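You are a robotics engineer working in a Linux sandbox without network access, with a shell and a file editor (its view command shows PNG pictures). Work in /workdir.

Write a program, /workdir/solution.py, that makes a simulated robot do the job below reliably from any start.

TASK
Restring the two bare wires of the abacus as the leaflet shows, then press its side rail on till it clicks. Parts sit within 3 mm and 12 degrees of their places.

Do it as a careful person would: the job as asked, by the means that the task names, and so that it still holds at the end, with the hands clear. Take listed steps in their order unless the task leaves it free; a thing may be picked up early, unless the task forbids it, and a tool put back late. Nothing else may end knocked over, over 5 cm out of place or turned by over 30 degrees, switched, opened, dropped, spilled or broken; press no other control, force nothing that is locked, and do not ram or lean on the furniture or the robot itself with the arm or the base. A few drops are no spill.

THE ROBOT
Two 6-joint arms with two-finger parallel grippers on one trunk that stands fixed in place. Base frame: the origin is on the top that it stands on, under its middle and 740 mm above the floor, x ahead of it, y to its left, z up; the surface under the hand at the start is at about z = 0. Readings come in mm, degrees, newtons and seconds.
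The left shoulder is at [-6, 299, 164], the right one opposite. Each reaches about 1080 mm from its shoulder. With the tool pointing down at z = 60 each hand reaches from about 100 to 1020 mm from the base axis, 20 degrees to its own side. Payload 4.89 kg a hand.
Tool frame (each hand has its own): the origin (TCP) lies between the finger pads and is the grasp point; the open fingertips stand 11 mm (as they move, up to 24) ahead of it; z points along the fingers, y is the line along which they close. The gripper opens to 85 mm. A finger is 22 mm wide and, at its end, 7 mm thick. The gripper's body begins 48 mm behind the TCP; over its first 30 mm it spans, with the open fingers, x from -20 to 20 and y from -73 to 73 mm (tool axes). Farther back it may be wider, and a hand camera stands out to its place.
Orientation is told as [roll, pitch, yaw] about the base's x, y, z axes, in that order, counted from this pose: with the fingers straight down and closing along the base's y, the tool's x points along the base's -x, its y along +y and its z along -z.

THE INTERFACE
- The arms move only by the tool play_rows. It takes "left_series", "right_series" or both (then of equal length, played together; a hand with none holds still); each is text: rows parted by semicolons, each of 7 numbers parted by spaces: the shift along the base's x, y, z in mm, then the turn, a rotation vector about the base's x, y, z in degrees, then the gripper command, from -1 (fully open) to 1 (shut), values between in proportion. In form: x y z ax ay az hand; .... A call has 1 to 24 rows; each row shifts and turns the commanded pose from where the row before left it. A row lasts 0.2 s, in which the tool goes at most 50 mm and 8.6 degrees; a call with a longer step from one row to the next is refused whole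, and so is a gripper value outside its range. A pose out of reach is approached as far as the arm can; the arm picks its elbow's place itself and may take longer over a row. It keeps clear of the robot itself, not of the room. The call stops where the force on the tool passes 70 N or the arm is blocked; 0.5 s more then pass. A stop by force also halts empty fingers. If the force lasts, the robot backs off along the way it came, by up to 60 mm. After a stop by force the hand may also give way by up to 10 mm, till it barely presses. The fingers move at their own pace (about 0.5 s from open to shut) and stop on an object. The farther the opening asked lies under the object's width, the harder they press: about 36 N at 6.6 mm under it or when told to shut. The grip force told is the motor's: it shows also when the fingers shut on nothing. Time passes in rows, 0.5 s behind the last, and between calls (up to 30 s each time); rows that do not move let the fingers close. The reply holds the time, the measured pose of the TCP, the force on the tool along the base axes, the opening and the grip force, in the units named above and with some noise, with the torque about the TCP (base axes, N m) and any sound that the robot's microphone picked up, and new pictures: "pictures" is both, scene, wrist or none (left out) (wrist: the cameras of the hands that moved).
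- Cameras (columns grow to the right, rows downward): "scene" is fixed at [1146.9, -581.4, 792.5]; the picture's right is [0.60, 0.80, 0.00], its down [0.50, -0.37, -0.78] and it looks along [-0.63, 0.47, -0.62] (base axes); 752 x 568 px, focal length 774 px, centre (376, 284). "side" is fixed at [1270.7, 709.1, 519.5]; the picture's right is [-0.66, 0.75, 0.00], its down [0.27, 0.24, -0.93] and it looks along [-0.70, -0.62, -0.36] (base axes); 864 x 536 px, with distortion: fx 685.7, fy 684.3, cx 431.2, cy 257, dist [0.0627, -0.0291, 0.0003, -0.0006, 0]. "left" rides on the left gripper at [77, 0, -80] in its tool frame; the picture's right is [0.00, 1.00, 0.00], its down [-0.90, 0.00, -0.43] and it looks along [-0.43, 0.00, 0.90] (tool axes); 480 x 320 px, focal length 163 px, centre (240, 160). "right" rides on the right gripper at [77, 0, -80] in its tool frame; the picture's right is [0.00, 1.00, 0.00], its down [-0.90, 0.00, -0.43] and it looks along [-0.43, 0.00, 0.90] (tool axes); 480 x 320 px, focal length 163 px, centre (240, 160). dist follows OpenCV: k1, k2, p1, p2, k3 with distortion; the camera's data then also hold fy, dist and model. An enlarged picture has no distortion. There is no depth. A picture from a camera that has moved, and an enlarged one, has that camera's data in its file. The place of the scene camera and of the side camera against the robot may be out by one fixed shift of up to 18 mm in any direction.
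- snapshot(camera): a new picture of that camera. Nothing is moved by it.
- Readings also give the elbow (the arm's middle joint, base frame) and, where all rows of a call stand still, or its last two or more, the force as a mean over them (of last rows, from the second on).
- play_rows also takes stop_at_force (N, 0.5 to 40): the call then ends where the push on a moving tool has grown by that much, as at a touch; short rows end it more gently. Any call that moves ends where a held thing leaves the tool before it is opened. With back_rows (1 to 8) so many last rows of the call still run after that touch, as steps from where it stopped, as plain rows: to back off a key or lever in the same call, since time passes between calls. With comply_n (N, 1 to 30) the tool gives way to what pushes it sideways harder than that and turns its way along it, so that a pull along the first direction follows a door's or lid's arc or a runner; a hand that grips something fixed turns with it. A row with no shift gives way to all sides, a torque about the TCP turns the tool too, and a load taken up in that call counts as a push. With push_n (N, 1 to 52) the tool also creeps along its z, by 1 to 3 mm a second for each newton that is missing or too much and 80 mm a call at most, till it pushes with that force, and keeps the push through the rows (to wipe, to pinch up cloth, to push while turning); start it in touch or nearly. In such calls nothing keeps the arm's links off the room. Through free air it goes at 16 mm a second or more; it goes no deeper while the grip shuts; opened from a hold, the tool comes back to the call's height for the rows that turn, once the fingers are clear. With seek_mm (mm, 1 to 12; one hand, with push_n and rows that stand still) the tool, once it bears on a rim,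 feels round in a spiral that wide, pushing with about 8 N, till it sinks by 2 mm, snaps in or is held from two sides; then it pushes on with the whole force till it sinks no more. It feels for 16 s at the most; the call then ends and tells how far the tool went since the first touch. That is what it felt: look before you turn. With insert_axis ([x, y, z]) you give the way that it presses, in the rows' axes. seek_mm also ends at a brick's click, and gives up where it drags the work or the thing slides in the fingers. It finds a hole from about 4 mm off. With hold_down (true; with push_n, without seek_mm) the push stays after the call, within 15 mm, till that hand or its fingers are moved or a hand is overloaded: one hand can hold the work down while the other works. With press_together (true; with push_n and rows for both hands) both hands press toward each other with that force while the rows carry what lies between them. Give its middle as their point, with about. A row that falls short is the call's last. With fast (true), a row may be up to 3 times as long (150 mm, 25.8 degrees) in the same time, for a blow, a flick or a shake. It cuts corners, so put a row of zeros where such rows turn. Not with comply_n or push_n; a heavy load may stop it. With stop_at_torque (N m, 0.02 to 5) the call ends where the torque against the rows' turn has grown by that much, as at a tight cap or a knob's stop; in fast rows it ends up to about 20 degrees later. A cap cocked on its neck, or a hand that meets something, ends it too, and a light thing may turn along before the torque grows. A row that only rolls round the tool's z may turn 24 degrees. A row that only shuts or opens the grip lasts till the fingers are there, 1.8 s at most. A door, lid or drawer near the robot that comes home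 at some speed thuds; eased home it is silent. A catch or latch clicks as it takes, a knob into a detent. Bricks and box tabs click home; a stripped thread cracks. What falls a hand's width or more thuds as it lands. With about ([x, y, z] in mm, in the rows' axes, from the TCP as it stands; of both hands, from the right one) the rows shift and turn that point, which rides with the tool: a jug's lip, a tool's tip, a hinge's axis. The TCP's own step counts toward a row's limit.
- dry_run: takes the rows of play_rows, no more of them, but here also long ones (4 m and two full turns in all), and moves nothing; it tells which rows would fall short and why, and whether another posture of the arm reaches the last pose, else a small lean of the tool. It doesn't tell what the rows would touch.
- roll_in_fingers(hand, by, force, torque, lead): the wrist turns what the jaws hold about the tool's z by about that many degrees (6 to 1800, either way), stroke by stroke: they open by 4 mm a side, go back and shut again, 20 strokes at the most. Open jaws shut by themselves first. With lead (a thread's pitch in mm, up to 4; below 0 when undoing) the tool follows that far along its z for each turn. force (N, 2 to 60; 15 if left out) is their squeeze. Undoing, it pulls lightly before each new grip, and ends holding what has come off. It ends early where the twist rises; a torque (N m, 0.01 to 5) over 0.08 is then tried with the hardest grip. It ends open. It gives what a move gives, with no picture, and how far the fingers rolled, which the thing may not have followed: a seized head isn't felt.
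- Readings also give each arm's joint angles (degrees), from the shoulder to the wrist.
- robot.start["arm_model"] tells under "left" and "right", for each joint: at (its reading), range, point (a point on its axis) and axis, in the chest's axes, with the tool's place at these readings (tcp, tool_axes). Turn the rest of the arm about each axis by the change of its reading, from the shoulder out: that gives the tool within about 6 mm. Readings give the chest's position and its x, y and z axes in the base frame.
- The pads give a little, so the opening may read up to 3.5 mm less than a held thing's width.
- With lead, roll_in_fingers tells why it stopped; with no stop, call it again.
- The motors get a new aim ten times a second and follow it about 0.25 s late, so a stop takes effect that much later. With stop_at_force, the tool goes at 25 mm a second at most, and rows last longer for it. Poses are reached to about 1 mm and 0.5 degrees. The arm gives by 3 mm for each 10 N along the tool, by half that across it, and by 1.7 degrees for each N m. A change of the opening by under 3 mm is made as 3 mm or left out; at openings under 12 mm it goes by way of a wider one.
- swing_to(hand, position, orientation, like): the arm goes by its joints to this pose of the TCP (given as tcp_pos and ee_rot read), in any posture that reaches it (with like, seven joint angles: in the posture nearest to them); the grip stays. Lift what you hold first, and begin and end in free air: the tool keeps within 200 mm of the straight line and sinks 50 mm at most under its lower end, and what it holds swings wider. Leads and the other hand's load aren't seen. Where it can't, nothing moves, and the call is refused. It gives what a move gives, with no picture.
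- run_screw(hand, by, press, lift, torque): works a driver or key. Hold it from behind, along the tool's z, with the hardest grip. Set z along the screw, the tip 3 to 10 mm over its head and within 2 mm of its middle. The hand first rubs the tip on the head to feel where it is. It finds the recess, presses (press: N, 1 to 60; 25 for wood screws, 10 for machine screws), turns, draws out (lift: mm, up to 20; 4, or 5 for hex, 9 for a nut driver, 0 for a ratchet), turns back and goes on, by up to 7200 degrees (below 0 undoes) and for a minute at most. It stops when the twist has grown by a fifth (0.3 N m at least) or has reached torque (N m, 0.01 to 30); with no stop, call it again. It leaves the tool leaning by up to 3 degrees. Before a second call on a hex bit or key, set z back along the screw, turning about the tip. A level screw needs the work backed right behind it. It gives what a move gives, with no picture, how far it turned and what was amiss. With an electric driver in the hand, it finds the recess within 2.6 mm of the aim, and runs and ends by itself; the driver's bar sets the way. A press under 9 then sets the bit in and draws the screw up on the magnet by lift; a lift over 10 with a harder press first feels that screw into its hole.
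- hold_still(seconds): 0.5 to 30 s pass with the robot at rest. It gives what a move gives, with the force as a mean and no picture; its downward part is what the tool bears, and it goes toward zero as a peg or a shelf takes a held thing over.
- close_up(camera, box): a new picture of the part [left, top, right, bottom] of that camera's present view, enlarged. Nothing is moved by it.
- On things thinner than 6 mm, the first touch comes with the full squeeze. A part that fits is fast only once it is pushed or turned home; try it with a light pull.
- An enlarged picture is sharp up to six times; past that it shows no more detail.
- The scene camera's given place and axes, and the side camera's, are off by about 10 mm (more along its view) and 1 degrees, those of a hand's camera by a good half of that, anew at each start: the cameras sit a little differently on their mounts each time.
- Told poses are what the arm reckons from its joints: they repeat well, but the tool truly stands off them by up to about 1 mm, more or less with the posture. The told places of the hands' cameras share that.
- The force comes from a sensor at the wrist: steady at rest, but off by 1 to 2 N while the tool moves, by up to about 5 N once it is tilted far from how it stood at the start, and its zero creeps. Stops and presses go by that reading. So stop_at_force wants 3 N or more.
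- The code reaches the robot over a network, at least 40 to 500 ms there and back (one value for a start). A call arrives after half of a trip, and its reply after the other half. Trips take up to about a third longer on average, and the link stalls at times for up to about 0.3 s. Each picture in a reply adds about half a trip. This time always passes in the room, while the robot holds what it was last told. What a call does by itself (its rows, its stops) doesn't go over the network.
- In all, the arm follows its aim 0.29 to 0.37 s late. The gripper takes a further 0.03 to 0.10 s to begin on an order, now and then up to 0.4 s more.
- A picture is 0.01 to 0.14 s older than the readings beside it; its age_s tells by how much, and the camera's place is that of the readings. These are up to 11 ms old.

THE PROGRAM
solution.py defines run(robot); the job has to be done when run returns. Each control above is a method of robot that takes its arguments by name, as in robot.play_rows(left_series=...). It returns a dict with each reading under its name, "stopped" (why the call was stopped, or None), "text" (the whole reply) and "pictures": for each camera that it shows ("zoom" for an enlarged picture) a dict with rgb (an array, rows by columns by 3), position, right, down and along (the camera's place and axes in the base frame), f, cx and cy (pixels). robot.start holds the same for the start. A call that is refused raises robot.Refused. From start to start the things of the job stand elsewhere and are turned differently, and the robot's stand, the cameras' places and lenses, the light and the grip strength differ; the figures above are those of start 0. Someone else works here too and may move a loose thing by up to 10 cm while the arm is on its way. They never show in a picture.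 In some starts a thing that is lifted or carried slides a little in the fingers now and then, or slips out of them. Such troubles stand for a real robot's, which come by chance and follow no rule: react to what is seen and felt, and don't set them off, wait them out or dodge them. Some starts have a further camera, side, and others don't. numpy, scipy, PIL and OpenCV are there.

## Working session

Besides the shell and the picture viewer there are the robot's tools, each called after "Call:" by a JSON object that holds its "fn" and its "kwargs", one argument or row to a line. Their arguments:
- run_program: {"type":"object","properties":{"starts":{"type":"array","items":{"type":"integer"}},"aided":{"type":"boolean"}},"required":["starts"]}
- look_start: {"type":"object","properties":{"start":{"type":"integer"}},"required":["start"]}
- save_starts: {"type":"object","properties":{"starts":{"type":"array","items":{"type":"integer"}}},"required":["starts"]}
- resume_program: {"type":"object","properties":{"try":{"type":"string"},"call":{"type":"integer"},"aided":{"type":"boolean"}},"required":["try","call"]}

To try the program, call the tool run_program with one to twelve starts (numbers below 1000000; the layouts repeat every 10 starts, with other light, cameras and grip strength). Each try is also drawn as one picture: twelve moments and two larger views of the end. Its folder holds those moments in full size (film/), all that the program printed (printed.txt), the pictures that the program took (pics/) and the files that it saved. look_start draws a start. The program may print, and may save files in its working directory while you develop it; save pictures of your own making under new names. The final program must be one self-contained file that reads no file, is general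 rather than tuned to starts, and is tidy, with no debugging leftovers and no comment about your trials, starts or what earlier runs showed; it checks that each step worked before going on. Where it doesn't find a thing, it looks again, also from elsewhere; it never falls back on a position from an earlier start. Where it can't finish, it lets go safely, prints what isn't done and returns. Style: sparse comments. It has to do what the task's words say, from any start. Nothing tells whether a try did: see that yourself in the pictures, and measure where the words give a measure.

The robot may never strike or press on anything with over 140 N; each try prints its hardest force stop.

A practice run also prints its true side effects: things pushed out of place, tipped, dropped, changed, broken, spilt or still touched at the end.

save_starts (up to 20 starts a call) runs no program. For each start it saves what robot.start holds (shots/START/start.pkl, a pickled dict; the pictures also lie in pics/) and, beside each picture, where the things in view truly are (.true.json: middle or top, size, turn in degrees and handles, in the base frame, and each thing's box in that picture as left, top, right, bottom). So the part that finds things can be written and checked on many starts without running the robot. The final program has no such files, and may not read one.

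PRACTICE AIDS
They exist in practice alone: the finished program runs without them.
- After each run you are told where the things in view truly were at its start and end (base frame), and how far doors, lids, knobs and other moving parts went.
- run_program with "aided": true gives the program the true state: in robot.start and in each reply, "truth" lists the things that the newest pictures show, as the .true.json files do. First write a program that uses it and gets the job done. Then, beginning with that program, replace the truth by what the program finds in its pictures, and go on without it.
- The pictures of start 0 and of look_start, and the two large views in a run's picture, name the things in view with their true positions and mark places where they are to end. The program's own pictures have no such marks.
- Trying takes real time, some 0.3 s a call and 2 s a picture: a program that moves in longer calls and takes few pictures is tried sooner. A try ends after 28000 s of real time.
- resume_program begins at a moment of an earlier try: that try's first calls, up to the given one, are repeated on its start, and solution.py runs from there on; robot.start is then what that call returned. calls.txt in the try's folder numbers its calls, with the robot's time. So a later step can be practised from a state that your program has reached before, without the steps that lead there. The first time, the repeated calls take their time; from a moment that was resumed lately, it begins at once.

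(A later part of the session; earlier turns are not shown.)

```bash
cd /workdir && ls && cat build.py && cat src/10_geom.py src/15_hand.py
```

```text
build.py
data.py
devlib.py
lib.py
mont.py
mounts.pkl
mounts2.pkl
pics
probe.py
rec.py
runs
shots
solution.py
src
start0
t_bead.py
t_cal.py
t_col.py
t_fine.py
t_leaf.py
t_map.py
t_mos.py
t_shape.py
t_v.py
v
import glob,sys
s='\n\n'.join(open(f).read().strip('\n')+'\n' for f in sorted(glob.glob('src/*.py')))
open('lib.py','w').write(s)
if len(sys.argv)>1:
    open('solution.py','w').write(s+''.join('\n\n'+open(f).read() for f in sys.argv[1:] if f!='final'))
"""Restrings the two bare wires of the abacus and presses its side rail on.

Lengths are in mm and angles in degrees, in the base frame unless said otherwise.
"""
import itertools
import math

import cv2
import numpy as np
from scipy import ndimage
from scipy.optimize import least_squares
from scipy.spatial.transform import Rotation

UP = np.array([0.0, 0.0, 1.0])
TOOL_DOWN = np.diag([-1.0, 1.0, -1.0])
CAMERA_AT = np.array([77.0, 0.0, -80.0])
CAMERA_FOCUS = 163.0
CAMERA_AXES = np.array([[0.0, -0.9023, -0.4311], [1.0, 0.0, 0.0], [0.0, -0.4311, 0.9023]])


def vec(*values):
    return np.array(values, float)


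def unit(v):
    return v / np.maximum(np.linalg.norm(v, axis=-1, keepdims=True), 1e-9)


def norm(v):
    return np.linalg.norm(v, axis=-1)


def turn(rotvec):
    return cv2.Rodrigues(np.radians(np.asarray(rotvec, float)))[0]


def rotvec_of(matrix):
    return Rotation.from_matrix(matrix).as_rotvec(degrees=True)


def spin(yaw):
    return turn(UP * yaw)


def tool_axes(yaw, pitch=0.0):
    return spin(yaw) @ turn([0, pitch, 0]) @ TOOL_DOWN


def heading(v):
    return math.degrees(math.atan2(v[1], v[0]))


def wrap(angle, period=360.0):
    return (angle + period / 2) % period - period / 2


def angle_between(a, b):
    return math.degrees(math.acos(np.clip(unit(a) @ unit(b), -1, 1)))


def grid(*ranges):
    return np.stack(np.meshgrid(*ranges, indexing="ij"), -1).reshape(-1, len(ranges)).astype(float)


class View:
    """A picture with its camera; mount corrects the camera's told turn and place."""

    def __init__(self, picture, mount=None):
        self.rgb = np.asarray(picture["rgb"], np.float32)
        self.f = float(picture["f"])
        self.centre = vec(picture["cx"], picture["cy"])
        self.told_pos = np.asarray(picture["position"], float)
        axes = np.column_stack([picture["right"], picture["down"], picture["along"]])
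        self.told_axes = Rotation.from_matrix(axes).as_matrix()
        self.correct(np.zeros(6) if mount is None else mount)

    def correct(self, mount):
        self.axes = self.told_axes @ turn(mount[:3])
        self.pos = self.told_pos + self.told_axes @ mount[3:]

    def project(self, points):
        local = (np.asarray(points, float) - self.pos) @ self.axes
        return self.centre - 0.5 + self.f * local[..., :2] / np.maximum(local[..., 2:], 1e-3)

    def rays(self, pixels):
        flat = (np.asarray(pixels, float) + 0.5 - self.centre) / self.f
        return unit(np.concatenate([flat, np.ones_like(flat[..., :1])], -1) @ self.axes.T)

    def on_level(self, pixels, z):
        rays = self.rays(pixels)
        return self.pos + rays * ((z - self.pos[2]) / np.minimum(rays[..., 2:], -1e-3))

    def sample(self, pixels, image=None):
        """Picture values at the pixels, NaN outside the picture."""
        image = self.rgb if image is None else image
        flat = np.clip(pixels.reshape(-1, 2), -9, 9999).astype(np.float32)
        flat = np.pad(flat, ((0, -len(flat) % 1024), (0, 0))).reshape(-1, 1024, 2)
        values = cv2.remap(image, flat, None, cv2.INTER_LINEAR, borderValue=(np.nan,) * 4)
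        values = values.reshape((-1,) + image.shape[2:])[:pixels.size // 2]
        return values.reshape(pixels.shape[:-1] + image.shape[2:])

    def colours(self, points, image=None):
        return self.sample(self.project(points), image)


def calibrate(views):
    """The hand camera's mount error, from features matched between its pictures."""
    sift = cv2.SIFT_create(contrastThreshold=0.015)
    found = []
    for view in views:
        grey = cv2.cvtColor(view.rgb, cv2.COLOR_RGB2GRAY) + 0.5 * (view.rgb[..., 2] - view.rgb[..., 0])
        grey = cv2.normalize(grey, None, 0, 255, cv2.NORM_MINMAX).astype(np.uint8)
        keys, descriptors = sift.detectAndCompute(grey, None)
        # OpenCV's SIFT reports its keypoints a quarter pixel too far right and down.
        found.append((np.array([k.pt for k in keys]) - 0.25, descriptors))
    pairs = []
    for i, j in itertools.combinations(range(len(views)), 2):
        if min(len(found[i][0]), len(found[j][0])) < 3:
            continue
        matches = cv2.BFMatcher().knnMatch(found[i][1], found[j][1], k=2)
        good = [m for m, second in matches if m.distance < 0.75 * second.distance]
        if good and norm(views[i].told_pos - views[j].told_pos) > 20:
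            pairs.append((views[i], views[j], found[i][0][[m.queryIdx for m in good]],
                          found[j][0][[m.trainIdx for m in good]]))

    def misses(mount):
        for view in views:
            view.correct(mount)
        out = []
        for a, b, pixels_a, pixels_b in pairs:
            base = unit(b.pos - a.pos)
            across_a, across_b = np.cross(base, a.rays(pixels_a)), np.cross(base, b.rays(pixels_b))
            gap = np.sum(across_a * b.rays(pixels_b), -1)
            out.append(a.f * gap / np.hypot(norm(across_a), norm(across_b)))
        return np.concatenate(out)

    mount = np.zeros(6)
    if not pairs:
        return mount, 0
    prior = vec(0.1, 0.1, 0.1, 0.02, 0.02, 0.02)
    for scale in (2.0, 0.7, 0.25):
        mount = least_squares(lambda m: np.append(misses(m), m * prior), mount,
                              loss="cauchy", f_scale=scale).x
    return mount, int(np.sum(np.abs(misses(mount)) < 0.4))
def split_axes(axes):
    """A tool orientation as its yaw and its lean from the vertical (a rotation vector)."""
    hinge = np.cross(-UP, axes[:, 2])
    lean = unit(hinge) * angle_between(-UP, axes[:, 2])
    return heading(-(turn(-lean) @ axes)[:, 0]), lean


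def between_axes(first, last, share):
    """Goes round by way of yaw zero, so that the wrist stays clear of its ends."""
    (yaw_a, lean_a), (yaw_b, lean_b) = split_axes(first), split_axes(last)
    return turn(lean_a + share * (lean_b - lean_a)) @ tool_axes(yaw_a + share * (yaw_b - yaw_a))


class Hand:
    """One arm with its gripper and camera."""

    def __init__(self, robot, name):
        self.robot, self.name = robot, name
        self.model = {key: np.array(value, float) for key, value in robot.start["arm_model"][name].items()}
        self.chest = np.array(robot.start["chest position"], float)
        self.base = self.chest + self.model["point"][0]
        self.mount = np.zeros(6)
        self.opening = 85.0
        self.read(robot.start)
        self.aim_pos, self.aim_axes = self.pos, self.axes

    def read(self, reply):
        self.pos = np.array(reply[self.name + "_tcp_pos"], float)
        self.axes = Rotation.from_euler("xyz", reply[self.name + "_ee_rot"], degrees=True).as_matrix() @ TOOL_DOWN
        self.force = np.array(reply[self.name + "_ft_force"], float)
        self.width = reply[self.name + "_width"]
        self.stopped = reply["stopped"]
        self.heard = " ".join(line for line in reply["text"].splitlines() if line.startswith("heard"))

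    def play(self, steps, **options):
        rows = ["%.3f %.3f %.3f %.3f %.3f %.3f %.4f" % (*step, 1 - self.opening / 42.5) for step in steps]
        self.read(self.robot.play_rows(**{self.name + "_series": ";".join(rows)}, **options))

    def move(self, pos=None, axes=None, opening=None, step=45.0, **options):
        """Goes straight to the pose; tells whether it got there."""
        pos = self.aim_pos if pos is None else np.array(pos, float)
        axes = self.aim_axes if axes is None else axes
        self.opening = self.opening if opening is None else opening
        (yaw_a, lean_a), (yaw_b, lean_b) = split_axes(self.aim_axes), split_axes(axes)
        shift = pos - self.aim_pos
        count = math.ceil(max(1, norm(shift) / step, (abs(yaw_b - yaw_a) + norm(lean_b - lean_a)) / 8))
        poses = [between_axes(self.aim_axes, axes, k / count) for k in range(count + 1)]
        steps = [(*shift / count, *rotvec_of(b @ a.T)) for a, b in zip(poses, poses[1:])]
        for first in range(0, count, 24):
            self.play(steps[first:first + 24], **options)
            if self.stopped:
                break
        arrived = not self.stopped and norm(self.pos - pos) < 2.5
        self.aim_pos, self.aim_axes = (pos, axes) if arrived else (self.pos, self.axes)
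        return arrived

    def zoom(self, box):
        reply = self.robot.close_up(camera=self.name, box=[int(round(side)) for side in box])
        return View(reply["pictures"]["zoom"], self.mount)

    def look_around(self):
        """All that the camera sees beyond the fingers, in two halves."""
        return [self.zoom([left, 0, left + 279, 186]) for left in (0, 201)]

    def look_at(self, point, span):
        """An enlarged picture that is span wide at the point."""
        told = self.axes @ CAMERA_AXES
        local = (point - self.pos - self.axes @ CAMERA_AT - told @ self.mount[3:]) @ told @ turn(self.mount[:3])
        scale = CAMERA_FOCUS / max(local[2], 10)
        size = np.clip(scale * span, 81, 480) * vec(1, 2 / 3)
        corner = np.clip(vec(240, 160) + scale * local[:2] - size / 2, 0, vec(480, 320) - size)
        return self.zoom([*corner, *(corner + size)])

    def chain(self, angles):
        """Joint points and axes, and the tool's place and axes, at these joint angles."""
        turned, shifted, points, axes = np.eye(3), self.chest, [], []
        for point, axis, change in zip(self.model["point"], self.model["axis"], angles - self.model["at"]):
            points.append(turned @ point + shifted)
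            axes.append(turned @ axis)
            turned = turned @ turn(axis * change)
            shifted = points[-1] - turned @ point
        return np.array(points), np.array(axes), turned @ self.model["tcp"] + shifted, turned @ self.model["tool_axes"].T

    def posture(self, pos, axes):
        """The joint points and axes with which the tool reaches the pose, or None."""
        angles = self.model["at"].copy()
        _, _, first_pos, first_axes = self.chain(angles)
        for share in np.minimum(np.arange(1, 13) / 8, 1):
            points, joint_axes, at, at_axes = self.chain(angles)
            miss = np.append(first_pos + share * (pos - first_pos) - at,
                             5 * rotvec_of(between_axes(first_axes, axes, share) @ at_axes.T))
            jacobian = np.hstack([np.radians(np.cross(joint_axes, at - points)), 5 * joint_axes])
            angles += np.linalg.solve(jacobian @ jacobian.T + 0.02 * np.eye(7), jacobian @ miss)
        low, high = self.model["range"].T
        margin = np.minimum(angles - low, high - angles)[high > low]
        return (points, joint_axes) if norm(miss) < 1 and margin.min() > 8 else None
```

```bash
cd /workdir && cat src/20_edges.py src/30_beads.py src/35_frame.py src/36_solids.py
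```

```text
def warmth(rgb):
    return np.log((rgb[..., 0] + 6) / (rgb[..., 2] + 6))


def redness(rgb):
    return np.log((rgb[..., 0] + 6) / (rgb[..., 1] + 6))


def brightness(rgb):
    return np.log(rgb.mean(-1) + 6)


def find_edges(view, points, normals, reach, cue):
    """Looks across an outline for its edge; cue scores the step from inner to outer colours."""
    pixels = view.project(points)
    across = unit(normals @ view.axes[:, :2])
    along = across[:, ::-1] * [1, -1]
    offsets = np.arange(-reach - 1.5, reach + 1.51, 0.5)
    spots = pixels[:, None, None] + offsets[:, None, None] * across[:, None, None]
    profile = view.sample(spots + np.arange(-1.5, 2)[:, None] * along[:, None, None]).mean(2)
    profile = (profile[:, :-2] + 2 * profile[:, 1:-1] + profile[:, 2:]) / 4
    score = np.nan_to_num(cue(profile[:, :-2], profile[:, 2:]))
    offsets = offsets[2:-2]
    rows = np.arange(len(points))
    best = 1 + (score * np.exp(-0.4 * (offsets / reach) ** 2))[:, 1:-1].argmax(1)
    for _ in range(2):
        best = np.clip(best + score[rows[:, None], best[:, None] + [-1, 0, 1]].argmax(1) - 1, 1, len(offsets) - 2)
    before, peak, after = (score[rows, best + k] for k in (-1, 0, 1))
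    shift = 0.25 * (after - before) / np.maximum(2 * peak - before - after, 1e-6)
    seen = np.isfinite(profile).all((1, 2))
    strength = np.where(seen & (peak >= before) & (peak >= after), np.maximum(peak, 0), 0)
    return pixels + (offsets[best] + np.clip(shift, -0.5, 0.5))[:, None] * across, across, strength, seen


def fit_outline(outlines, guess, spread, reaches, start=None):
    """Fits params so that outlines(params), a list of (view, points, normals, cue), lies on picture edges.

    Returns the params and, for each outline, the share of it that was found on an edge.
    """
    guess, spread = np.asarray(guess, float), np.asarray(spread, float)
    params = guess if start is None else start

    def misses(p):
        return [np.sum((view.project(points) - edge[0]) * edge[1], 1)
                for (view, points, _, _), edge in zip(outlines(p), edges)]

    for reach in reaches:
        edges = [find_edges(view, points, normals, reach, cue) for view, points, normals, cue in outlines(params)]
        trust = np.minimum(np.concatenate([edge[2] for edge in edges]), 1)
        miss = np.concatenate(misses(params))
        slopes = np.column_stack([(np.concatenate(misses(params + nudge)) - miss) / 0.02
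                                  for nudge in 0.02 * np.eye(len(params))])
        change = np.zeros(len(params))
        for scale in np.geomspace(reach, max(0.5, reach / 5), 10):
            weights = trust / (1 + ((miss + slopes @ change) / scale) ** 2) ** 1.5 / (2 + reach)
            change = np.linalg.solve(slopes.T * weights @ slopes + np.diag(spread ** -2),
                                     (guess - params) / spread ** 2 - slopes.T @ (weights * miss))
        params = params + change
    shares = [np.sum((np.abs(miss) < 1.2) & (strength > 0.2)) / max(seen.sum(), len(seen) / 3)
              for miss, (_, _, strength, seen) in zip(misses(params), edges)]
    return params, np.array(shares)


def outline_strength(view, points, normals, cue, width=1.0):
    """The cue's mean over outlines, for many guesses at once (the last but one axis runs along an outline)."""
    pixels, across = view.project(points), width * unit(normals @ view.axes[:, :2])
    score = np.nan_to_num(cue(view.sample(pixels - across), view.sample(pixels + across)))
    return np.clip(score / 3, -0.3, 1).mean(-1)
BEAD_RADIUS, BEAD_HALF, BEAD_CORE = 12.2, 6.0, 3.2


def light_bead_cue(inner, outer):
    step = inner - outer
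    return (step[..., 0] - step[..., 2]) / 12


def dark_bead_cue(inner, outer):
    return (brightness(outer) - brightness(inner) + 3 * (redness(inner) - redness(outer))) / 0.25


BEAD_CUES = {"light": light_bead_cue, "dark": dark_bead_cue}


def ring_around(view, centres, angles):
    """Directions square to the line of sight to each centre; angle 0 is upward in the room."""
    sight = unit(np.reshape(centres, (-1, 1, 3)) - view.pos)
    side = unit(np.cross(sight, UP + 0.01 * view.axes[:, 1]))
    angles = np.radians(angles)[:, None]
    return np.cos(angles) * np.cross(side, sight) + np.sin(angles) * side, sight


def bead_outline(view, centres, axis, angles):
    """Points on the silhouettes of beads, and their outward normals."""
    ring, sight = ring_around(view, centres, angles)
    centres = np.reshape(centres, (-1, 1, 3))
    normals, bulge = ring, BEAD_RADIUS - BEAD_CORE
    for _ in range(2):
        rise = (normals @ axis)[..., None]
        flat = normals - rise * axis
        extent = np.hypot(bulge * norm(flat)[..., None], BEAD_HALF * rise)
        rim = BEAD_CORE * unit(flat) + (bulge ** 2 * flat + BEAD_HALF ** 2 * rise * axis) / extent
        sine = (np.sum(rim * normals, -1) / norm(centres - view.pos))[..., None]
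        normals = ring * np.sqrt(1 - sine ** 2) - sine * sight
    return (centres + rim).reshape(-1, 3), normals.reshape(-1, 3)


def search_bead(views, colour, centres, axes, angles):
    """The centre and axis, out of those given, whose silhouette shows best in the views."""
    best = (-np.inf,)
    middle = centres.mean(0)
    for axis in axes:
        score = 0.05 * axis[2] ** 4
        for view in views:
            points, normals = bead_outline(view, middle, axis, angles)
            score = score + outline_strength(view, points + (centres - middle)[:, None], normals,
                                             BEAD_CUES[colour], 2.5) / len(views)
        if score.max() > best[0]:
            best = score.max(), centres[score.argmax()], axis
    return best[1:]


def fit_bead(views, colour, centre, axis, spread, angles):
    """Refines a bead's centre and axis; also gives the least share of its outline that a view confirms."""
    hinges = np.linalg.svd(axis[None])[2][1:]

    def outlines(p):
        return [(view, *bead_outline(view, p[:3], turn(p[3:] @ hinges) @ axis, angles), BEAD_CUES[colour])
                for view in views]

    p, shares = fit_outline(outlines, [*centre, 0, 0], spread, (6, 4, 2, 2))
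    return p[:3], turn(p[3:] @ hinges) @ axis, shares.min()


def locate_bead(views, colour, guess):
    """A loose bead's centre and axis, from a first view with the bead near guess and any further views."""
    axes = [UP] + [spin(yaw) @ turn([0, tilt, 0]) @ UP for tilt in (30, 50, 70, 90) for yaw in range(0, 360, 24)]
    angles, steps = np.arange(0, 360, 10), np.arange(-15, 16, 1.5)
    centre, axis = search_bead(views[:1], colour, guess + grid(steps, steps, [0]), axes, angles)
    if len(views) > 1:
        sight = (views[0].pos - centre) / (views[0].pos - centre)[2]
        centres = grid([-1, 0, 1], [-1, 0, 1], np.arange(4, 40, 1.5) - centre[2]) @ np.array([(1, 0, 0), (0, 1, 0), sight])
        centre, axis = search_bead(views, colour, centre + centres, axes, angles)
    return fit_bead(views, colour, centre, axis, (3, 3, 3, 12, 12), np.arange(0, 360, 5))
WIRE_PITCH, WIRE_RADIUS, WIRE_TOP = 31.0, 1.45, 179.7
FULL_WIRES = (-3, -2, -1, 2, 3)
TOP_BEAD = 145.5
FREE_ARC = np.r_[-100:-19:8, 20:101:8]


def place(pose, points):
    """Base coordinates of points given in the axes of a thing that stands at pose (x, y, yaw)."""
    return np.asarray(points, float) @ spin(pose[2]).T + [pose[0], pose[1], 0]


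def on_wires(frame, wires, z):
    return place(frame, [(WIRE_PITCH * wire, 0, z) for wire in wires])


def wire_cue(inner, outer):
    return (outer[..., 2] - inner[..., 2]) / 12


def stack_outline(view, frame):
    return (view, *bead_outline(view, on_wires(frame, FULL_WIRES, TOP_BEAD), UP, FREE_ARC), light_bead_cue)


def wire_outline(view, frame, wires):
    """The sides and the tips of the wires' upper ends."""
    tips = on_wires(frame, wires, WIRE_TOP - WIRE_RADIUS)
    normals, _ = ring_around(view, tips, np.r_[[-90] * 8, [90] * 8, -40:41:16])
    drop = np.r_[2:18:2, 2:18:2, [0] * 6][:, None]
    points = tips[:, None] - drop * UP + WIRE_RADIUS * normals
    return view, points.reshape(-1, 3), normals.reshape(-1, 3), wire_cue
STAND_TOP, MAT_TOP = 16.0, 10.0
MAT_HALF = (140.0, 100.0)
BLOCKS, BLOCK_HALF = ((-71, 65), (71, 65)), (5.0, 25.0)
RAIL_HALF = vec(128, 11, 7.5)


class Box:
    def __init__(self, centre, axes, half):
        self.centre, self.axes, self.half = np.asarray(centre, float), axes, np.asarray(half, float)

    def corners(self):
        return self.centre + grid([-1, 1], [-1, 1], [-1, 1]) * self.half @ self.axes.T

    def distance(self, points):
        """From the surface, below zero inside."""
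        beyond = np.abs((points - self.centre) @ self.axes) - self.half
        return norm(np.maximum(beyond, 0)) + np.minimum(beyond.max(-1), 0)


def standing_box(pose, x, y, half_x, half_y, top):
    """A box that reaches from under the table top up to top."""
    return Box(place(pose, (x, y, top / 2 - 10)), spin(pose[2]), (half_x, half_y, top / 2 + 10))


def frame_box(frame):
    return standing_box(frame, 0, 0, 129, 13, 184)


def leaflet_box(pose):
    """The card, which leans back by 30 degrees."""
    axes = spin(pose[2]) @ turn([0, -30, 0])
    return Box(place(pose, (0, 0, 0)) + axes @ vec(-3, 0, 148), axes, (4, 212, 150))


def arm_balls(hand, pos, axes):
    """Centres and radii of balls that cover the arm's links in this pose, or None where it is out of reach."""
    posture = hand.posture(pos, axes)
    if posture is None:
        return None
    (base, shoulder, _, elbow, wrist_a, wrist_b, _), joint_axes = posture
    aside = joint_axes[1] * ((shoulder - elbow) @ joint_axes[1])
    wrist_c = pos - 242 * axes[:, 2]
    links = [(base, shoulder + 0.15 * aside, 64), (shoulder, elbow + aside, 54), (elbow + aside, elbow, 62),
             (elbow, wrist_a, 45), (wrist_a, wrist_b, 48), (wrist_b, wrist_c, 48), (wrist_c, pos - 130 * axes[:, 2], 44)]
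    return np.concatenate([np.linspace([*a, radius], [*b, radius], 2 + int(norm(b - a) / 25)) for a, b, radius in links])
```

```bash
cd /workdir && cat src/40_map.py && cat rec.py data.py && cat t_map.py && cat probe.py
```

```text
CELL = 2.0
MAP_X, MAP_Y = np.arange(120, 800, CELL), np.arange(-800, 800, CELL)
MAP_POINTS = grid(MAP_X, MAP_Y, [0]).reshape(len(MAP_X), len(MAP_Y), 3)


def ramp(values, low, high):
    return np.clip((values - low) / (high - low), 0, 1).astype(np.float32)


def tones_of(view):
    """Warmth, redness and brightness, counted from those of the blue table top."""
    tones = np.dstack([warmth(view.rgb), redness(view.rgb), brightness(view.rgb)])
    seen = view.colours(grid(np.arange(250, 700, 10), np.arange(-600, 600, 10), [0]), tones)
    seen = seen[np.isfinite(seen[:, 0])]
    return tones - np.median(seen[seen[:, 0] < np.percentile(seen[:, 0], 8) + 0.15], 0)


def level_map(views, z, screens=()):
    """The tones of the level z as seen from above, leaving out what each view sees behind the screens."""
    total = np.zeros(MAP_POINTS.shape[:2] + (4,), np.float32)
    for view in views:
        tones = np.dstack([tones_of(view), np.ones_like(view.rgb[..., 0])])
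        for screen in screens:
            hull = cv2.convexHull(np.clip(view.project(screen.corners()), -9999, 9999).astype(np.int32))
            cv2.fillConvexPoly(tones, hull, (0, 0, 0, 0))
        near = np.abs(MAP_Y - view.pos[1]) < 500
        points = MAP_POINTS[:, near] + z * UP
        total[:, near] += np.nan_to_num(view.colours(points, tones)) * unit(view.pos - points)[..., 2:] ** 16
    return np.moveaxis(total[..., :3] / (total[..., 3:] + 1e-9), -1, 0)


def mean_over(image, yaw, *patches):
    """For each place of a thing with this yaw, the map's mean over patches (x, y, half x, half y) in its axes."""
    patches = np.array(patches, float)
    reach = math.ceil(np.max(norm(np.abs(patches[:, :2]) + patches[:, 2:])) / CELL)
    steps = CELL * np.arange(-reach, reach + 1)
    local = grid(steps, steps) @ spin(yaw)[:2, :2]
    kernel = sum(ramp(np.min(patch[2:] - np.abs(local - patch[:2]), 1), -1, 1) for patch in patches)
    return cv2.filter2D(image, -1, kernel.reshape(len(steps), -1) / kernel.sum(), borderType=cv2.BORDER_CONSTANT)


def best_pose(score, yaws):
    """The (x, y, yaw) at which the map score(yaw) is highest, and that score."""
    def peak(yaw):
        scores = score(yaw)
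        return scores.max(), yaw, *MAP_POINTS.reshape(-1, 3)[scores.argmax(), :2]

    coarse = max(map(peak, yaws))[1]
    value, yaw, x, y = max(map(peak, coarse + (yaws[1] - yaws[0]) * np.linspace(-0.6, 0.6, 7)))
    return vec(x, y, yaw), value


def find_table(views):
    """A mask of the map's cells that lie on the table."""
    warm, red, _ = level_map(views, 0)
    blue = cv2.morphologyEx(((warm < 0.2) & (red < 0.13)).astype(np.uint8), cv2.MORPH_OPEN, np.ones((7, 7)))
    labels, _ = ndimage.label(blue & (np.abs(warm) + np.abs(red) > 0))
    sizes = np.bincount(labels.ravel())[1:]
    cells = np.argwhere(np.isin(labels, 1 + np.flatnonzero(sizes > 0.2 * sizes.max())))[:, ::-1]
    return cv2.fillConvexPoly(np.zeros_like(blue), cv2.convexHull(cells.astype(np.int32)), 1) > 0


def find_frame(views, table):
    """Looks for the five full stacks over the dark stand."""
    warm, _, bright = level_map(views, TOP_BEAD + 2)
    yellow = ramp(warm, 0.3, 0.6) * ramp(bright, -0.6, -0.2)
    dark = ramp(-level_map(views, STAND_TOP)[2], 0.2, 0.8) * table

    def score(yaw):
        full = mean_over(yellow, yaw, *[(WIRE_PITCH * wire, 0, 9, 9) for wire in FULL_WIRES])
        bare = mean_over(yellow, yaw, (WIRE_PITCH / 2, 0, 22, 9))
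        return (full - bare / 2) * mean_over(dark, yaw, (0, 36, 125, 10), (0, -36, 125, 10))

    return best_pose(score, np.arange(-180, 180, 6))


def find_leaflet(views, table):
    """Looks for the blank margin along the leaflet's lower edge; the pose's x axis points out of its face."""
    warm, _, bright = level_map(views, 5)
    paper = ramp(warm, 0.08, 0.28) * ramp(bright, -1.0, -0.5) * table

    def score(yaw):
        beside = mean_over(paper, yaw, (-6, 222, 6, 8), (-6, -222, 6, 8))
        inside = mean_over(paper, yaw, (-6, 0, 6, 210), (-30, 0, 10, 210))
        return inside - mean_over(paper, yaw, (8, 0, 8, 210)) - beside / 8

    return best_pose(score, np.arange(-60, 61, 3))


def find_mats(views, table, screens):
    """The poses of the green mat and of the grey one, which carries two blocks."""
    warm, red, bright = level_map(views, MAT_TOP, screens) * table
    green = ramp(warm - 2 * red, 0.05, 0.3) * ramp(red, 0.2, 0.1)
    grey = ramp(red, 0.03, 0.15)
    yellow = ramp(warm, 0.3, 0.6) * ramp(bright, -0.4, -0.1)
    long, short = MAT_HALF
    inner = [(side * (long - 8), 0, 8, short) for side in (-1, 1)] + [(0, side * (short - 8), long, 8) for side in (-1, 1)]
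    outer = [(side * (long + 8), 0, 8, short) for side in (-1, 1)] + [(0, side * (short + 8), long, 8) for side in (-1, 1)]

    def felt(image, yaw):
        return mean_over(image, yaw, *inner) - mean_over(image, yaw, *outer)

    def with_blocks(yaw):
        return felt(grey, yaw) + mean_over(yellow, yaw, *[(*block, *BLOCK_HALF) for block in BLOCKS]) / 8

    return [best_pose(lambda yaw: felt(green, yaw), np.arange(-90, 90, 5)), best_pose(with_blocks, np.arange(-180, 180, 5))]


def find_rail(views, table, screens):
    warm = level_map(views, 18, screens)[0]
    brown = np.where(table, ramp(warm, 0.3, 0.65), np.float32(0.25))
    length = RAIL_HALF[0]

    def score(yaw):
        beside = np.maximum(*(mean_over(brown, yaw, (0, side, length, 4)) for side in (-20, 20)))
        beyond = mean_over(brown, yaw, (length + 8, 0, 6, 9), (-length - 8, 0, 6, 9))
        return mean_over(brown, yaw, (0, 0, length, 10)) - beside - beyond / 10

    return best_pose(score, np.arange(-90, 90, 3))


def bead_map(tones, colour, free):
    """How much each cell looks like the middle of a bead of this colour."""
    warm, red, bright = tones
    image = ramp(warm + 0.7 * bright, 0, 0.8) if colour == "light" else 2.5 * ramp(red - bright, 0, 2.5)
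    image = np.where(free, image, np.float32(0.3))
    around = np.sort([mean_over(image, yaw, (17, 0, 2, 6)) for yaw in range(0, 360, 45)], 0)
    inside = np.sort([mean_over(image, yaw, (7, 0, 4, 4)) for yaw in range(0, 360, 45)], 0)
    return (inside[:6].mean(0) - around[2:7].mean(0)) * free


def find_beads(views, free, screens):
    """Likely loose beads in the free cells, as (score, colour, centre), the likeliest first."""
    levels = (BEAD_HALF, MAT_TOP + BEAD_HALF)
    tones = [level_map(views, z, screens) for z in levels]
    found = []
    for colour in BEAD_CUES:
        scores = np.array([bead_map(level, colour, free) for level in tones])
        best = scores.max(0)
        for i, j in np.argwhere((best == ndimage.maximum_filter(best, 13)) & (best > 0.15)):
            found.append((best[i, j], colour, MAP_POINTS[i, j] + UP * levels[scores[:, i, j].argmax()]))
    return sorted(found, key=lambda bead: -bead[0])
import pickle as _pickle


class Recorder:
    def __init__(s, robot):
        s._r = robot; s.start = robot.start; s.Refused = robot.Refused
        s.log = [('start', {}, s._strip(robot.start), None)]; s.tag = None

    def _strip(s, r):
        r = dict(r)
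        r['pictures'] = {k: {a: b for a, b in p.items() if a != 'rgb'} for k, p in (r.get('pictures') or {}).items()}
        return r

    def __getattr__(s, name):
        def call(**kw):
            r = getattr(s._r, name)(**kw)
            s.log.append((name, kw, s._strip(r), s.tag))
            return r
        return call

    def save(s):
        _pickle.dump(s.log, open('rec.pkl', 'wb'))


_run = run


def run(robot):
    rec = Recorder(robot)
    try:
        _run(rec)
    finally:
        rec.save()
import pickle,glob,numpy as np,cv2,os
from mont import mont
np.set_printoptions(precision=2,suppress=True,linewidth=170)
def load(start,run='*'):
    f=sorted(glob.glob(f'runs/{run}_start{start}/log.pkl'))[-1]
    return pickle.load(open(f,'rb'))
def tag(e): return e[0] if isinstance(e[0],str) else e[0][0]
def bgr(e): return e[2]['rgb'][...,::-1].copy()
def rec(start,run='*',lazy=False):
    f=sorted(glob.glob(f'runs/{run}_start{start}*/rec.pkl'))
    f=[x for x in f if x.split('/')[1].split('_')[1]==f'start{start}'][-1]
    L=pickle.load(open(f,'rb')); d=os.path.dirname(f)
    Z=iter(sorted(glob.glob(f'{d}/pics/*_zoom.png'),key=lambda x:int(os.path.basename(x).split('_')[0])))
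    for n,e in enumerate(L):
        for k,p in e[2]['pictures'].items():
            p['file']=next(Z) if k=='zoom' else f'{d}/pics/000_{k}.png'
            if not lazy: fill(p)
    return L
def fill(p):
    if 'rgb' not in p: p['rgb']=cv2.imread(p['file'])[...,::-1].copy()
    return p
def pics(L,t,hand):
    return [fill(e[2]['pictures']['zoom']) for e in L if e[3]==t and e[0]=='close_up' and e[1]['camera']==hand]
def show(v): return np.clip(np.nan_to_num(v.rgb if hasattr(v,'rgb') else v),0,255).astype(np.uint8)[...,::-1].copy()
def dots(im,px,col=(0,0,255),k=1):
    for u in np.reshape(px,(-1,2)):
        if np.all(np.abs(u)<5000): cv2.circle(im,tuple(np.round(((u+.5)*k-.5)*16).astype(int).tolist()),10,col,-1,cv2.LINE_AA,4)
    return im
from data import *
from lib import *
import time,sys
M=pickle.load(open('mounts2.pkl','rb'))
ims=[]
for s in range(30,40):
    L=rec(s,'009'); T=L[0][2]['truth']
    vs=[View(p,M[s,h][0]) for h in ('left','right') for p in pics(L,'survey',h)]
    t=time.time()
    table=find_table(vs); fr=find_frame(vs,table); lf=find_leaflet(vs,table); sc=[frame_box(fr[0]),leaflet_box(lf[0])]
    mats=find_mats(vs,table,sc); rail=find_rail(vs,table,sc); free=ndimage.binary_erosion(table,iterations=2)
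    for b in [standing_box(fr[0],0,0,137,52,16),standing_box(rail[0],0,0,132,13,20)]+[standing_box(mats[1][0],*k,6,26,18) for k in BLOCKS]: free&=b.distance(MAP_POINTS)>0
    B=find_beads(vs,free,sc)
    r=[x for x in T if 'rail' in x['name']][0]
    f=lambda a:'%s %.2f'%(np.round(a[0],1),a[1])
    print(s,'%.0fs'%(time.time()-t),'fr',f(fr),'lf',f(lf),'mats',f(mats[0]),f(mats[1]),'rail',np.round(rail[0]-[*r['centre'][:2],rail[0][2]-wrap(rail[0][2]-r['yaw'],180)],1),'%.2f'%rail[1])
    for c in BEAD_CUES:
        P=np.array([x['centre'] for x in T if c in x['name']])
        good=[(b[0],norm(P[:,:2]-b[2][:2]).min()) for b in B if b[1]==c and norm(P[:,:2]-b[2][:2]).min()<8]
        print('    ',c,len(good),np.array(good)[-3:,0],'err %.1f'%max(g[1] for g in good),'false',[(round(float(b[0]),2),*b[2][:2].astype(int).tolist()) for b in B if b[1]==c and norm(P[:,:2]-b[2][:2]).min()>=8][:4])
    w,r_,b=level_map(vs,10,sc)
    im=np.clip(np.dstack([np.exp(b-w/2),np.exp(b+w/2-r_),np.exp(b+w/2)])*150*(0.5+0.5*table[...,None]),0,255).astype(np.uint8)
    ims.append(im)
mont(ims,2)
def run(robot):
    H = {n: Hand(robot, n) for n in ("left", "right")}
    fr = [t for t in robot.start["truth"] if "frame" in t["name"]][0]["centre"]
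    park = {"left": vec(450, 400, 420), "right": vec(450, -450, 400)}
    H["right"].move(park["right"], tool_axes(0))
    for n, s in (("left", 1), ("right", -1)):
        h = H[n]
        robot.tag = "survey"
        for y, yaw, pitch in ((130, 0, 0), (130, -25, 25), (400, 25, 25), (400, 0, 0)):
            h.move(vec(530, s * y, 330), tool_axes(s * yaw, pitch)); h.look_around()
        robot.tag = "wires"
        mid = vec(505, fr[1] + 15, 165)
        for dx, dy, z, yaw, pitch in ((0, 0, 300, 0, 0), (0, -45, 230, 0, 0), (0, 45, 230, 0, 0), (10, 10, 240, 55, 0), (10, -10, 240, -55, 0), (-10, 0, 240, 0, -25), (20, 0, 250, 0, 20), (0, 0, 240, 90, 0), (0, 0, 240, -90, 0)):
            h.move(vec(505 + dx, mid[1] + dy, z), tool_axes(yaw, pitch)); h.look_at(mid, 130)
            print(n, h.pos - h.aim_pos, h.stopped)
        robot.tag = "grip"
        if n == "right":
            for w, yaw in ((36, 53), (36, -37)):
                h.move(vec(700, -330, 420), tool_axes(yaw), w); h.move()
                v = View(robot.start["pictures"]["scene"]); c = v.project(h.pos + [0, 0, 70])
                robot.close_up(camera="scene", box=[int(max(0, c[0] - 150)), int(max(0, c[1] - 130)), int(c[0] + 150), int(max(60, c[1] + 130))])
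        h.move(park[n], tool_axes(0))
```

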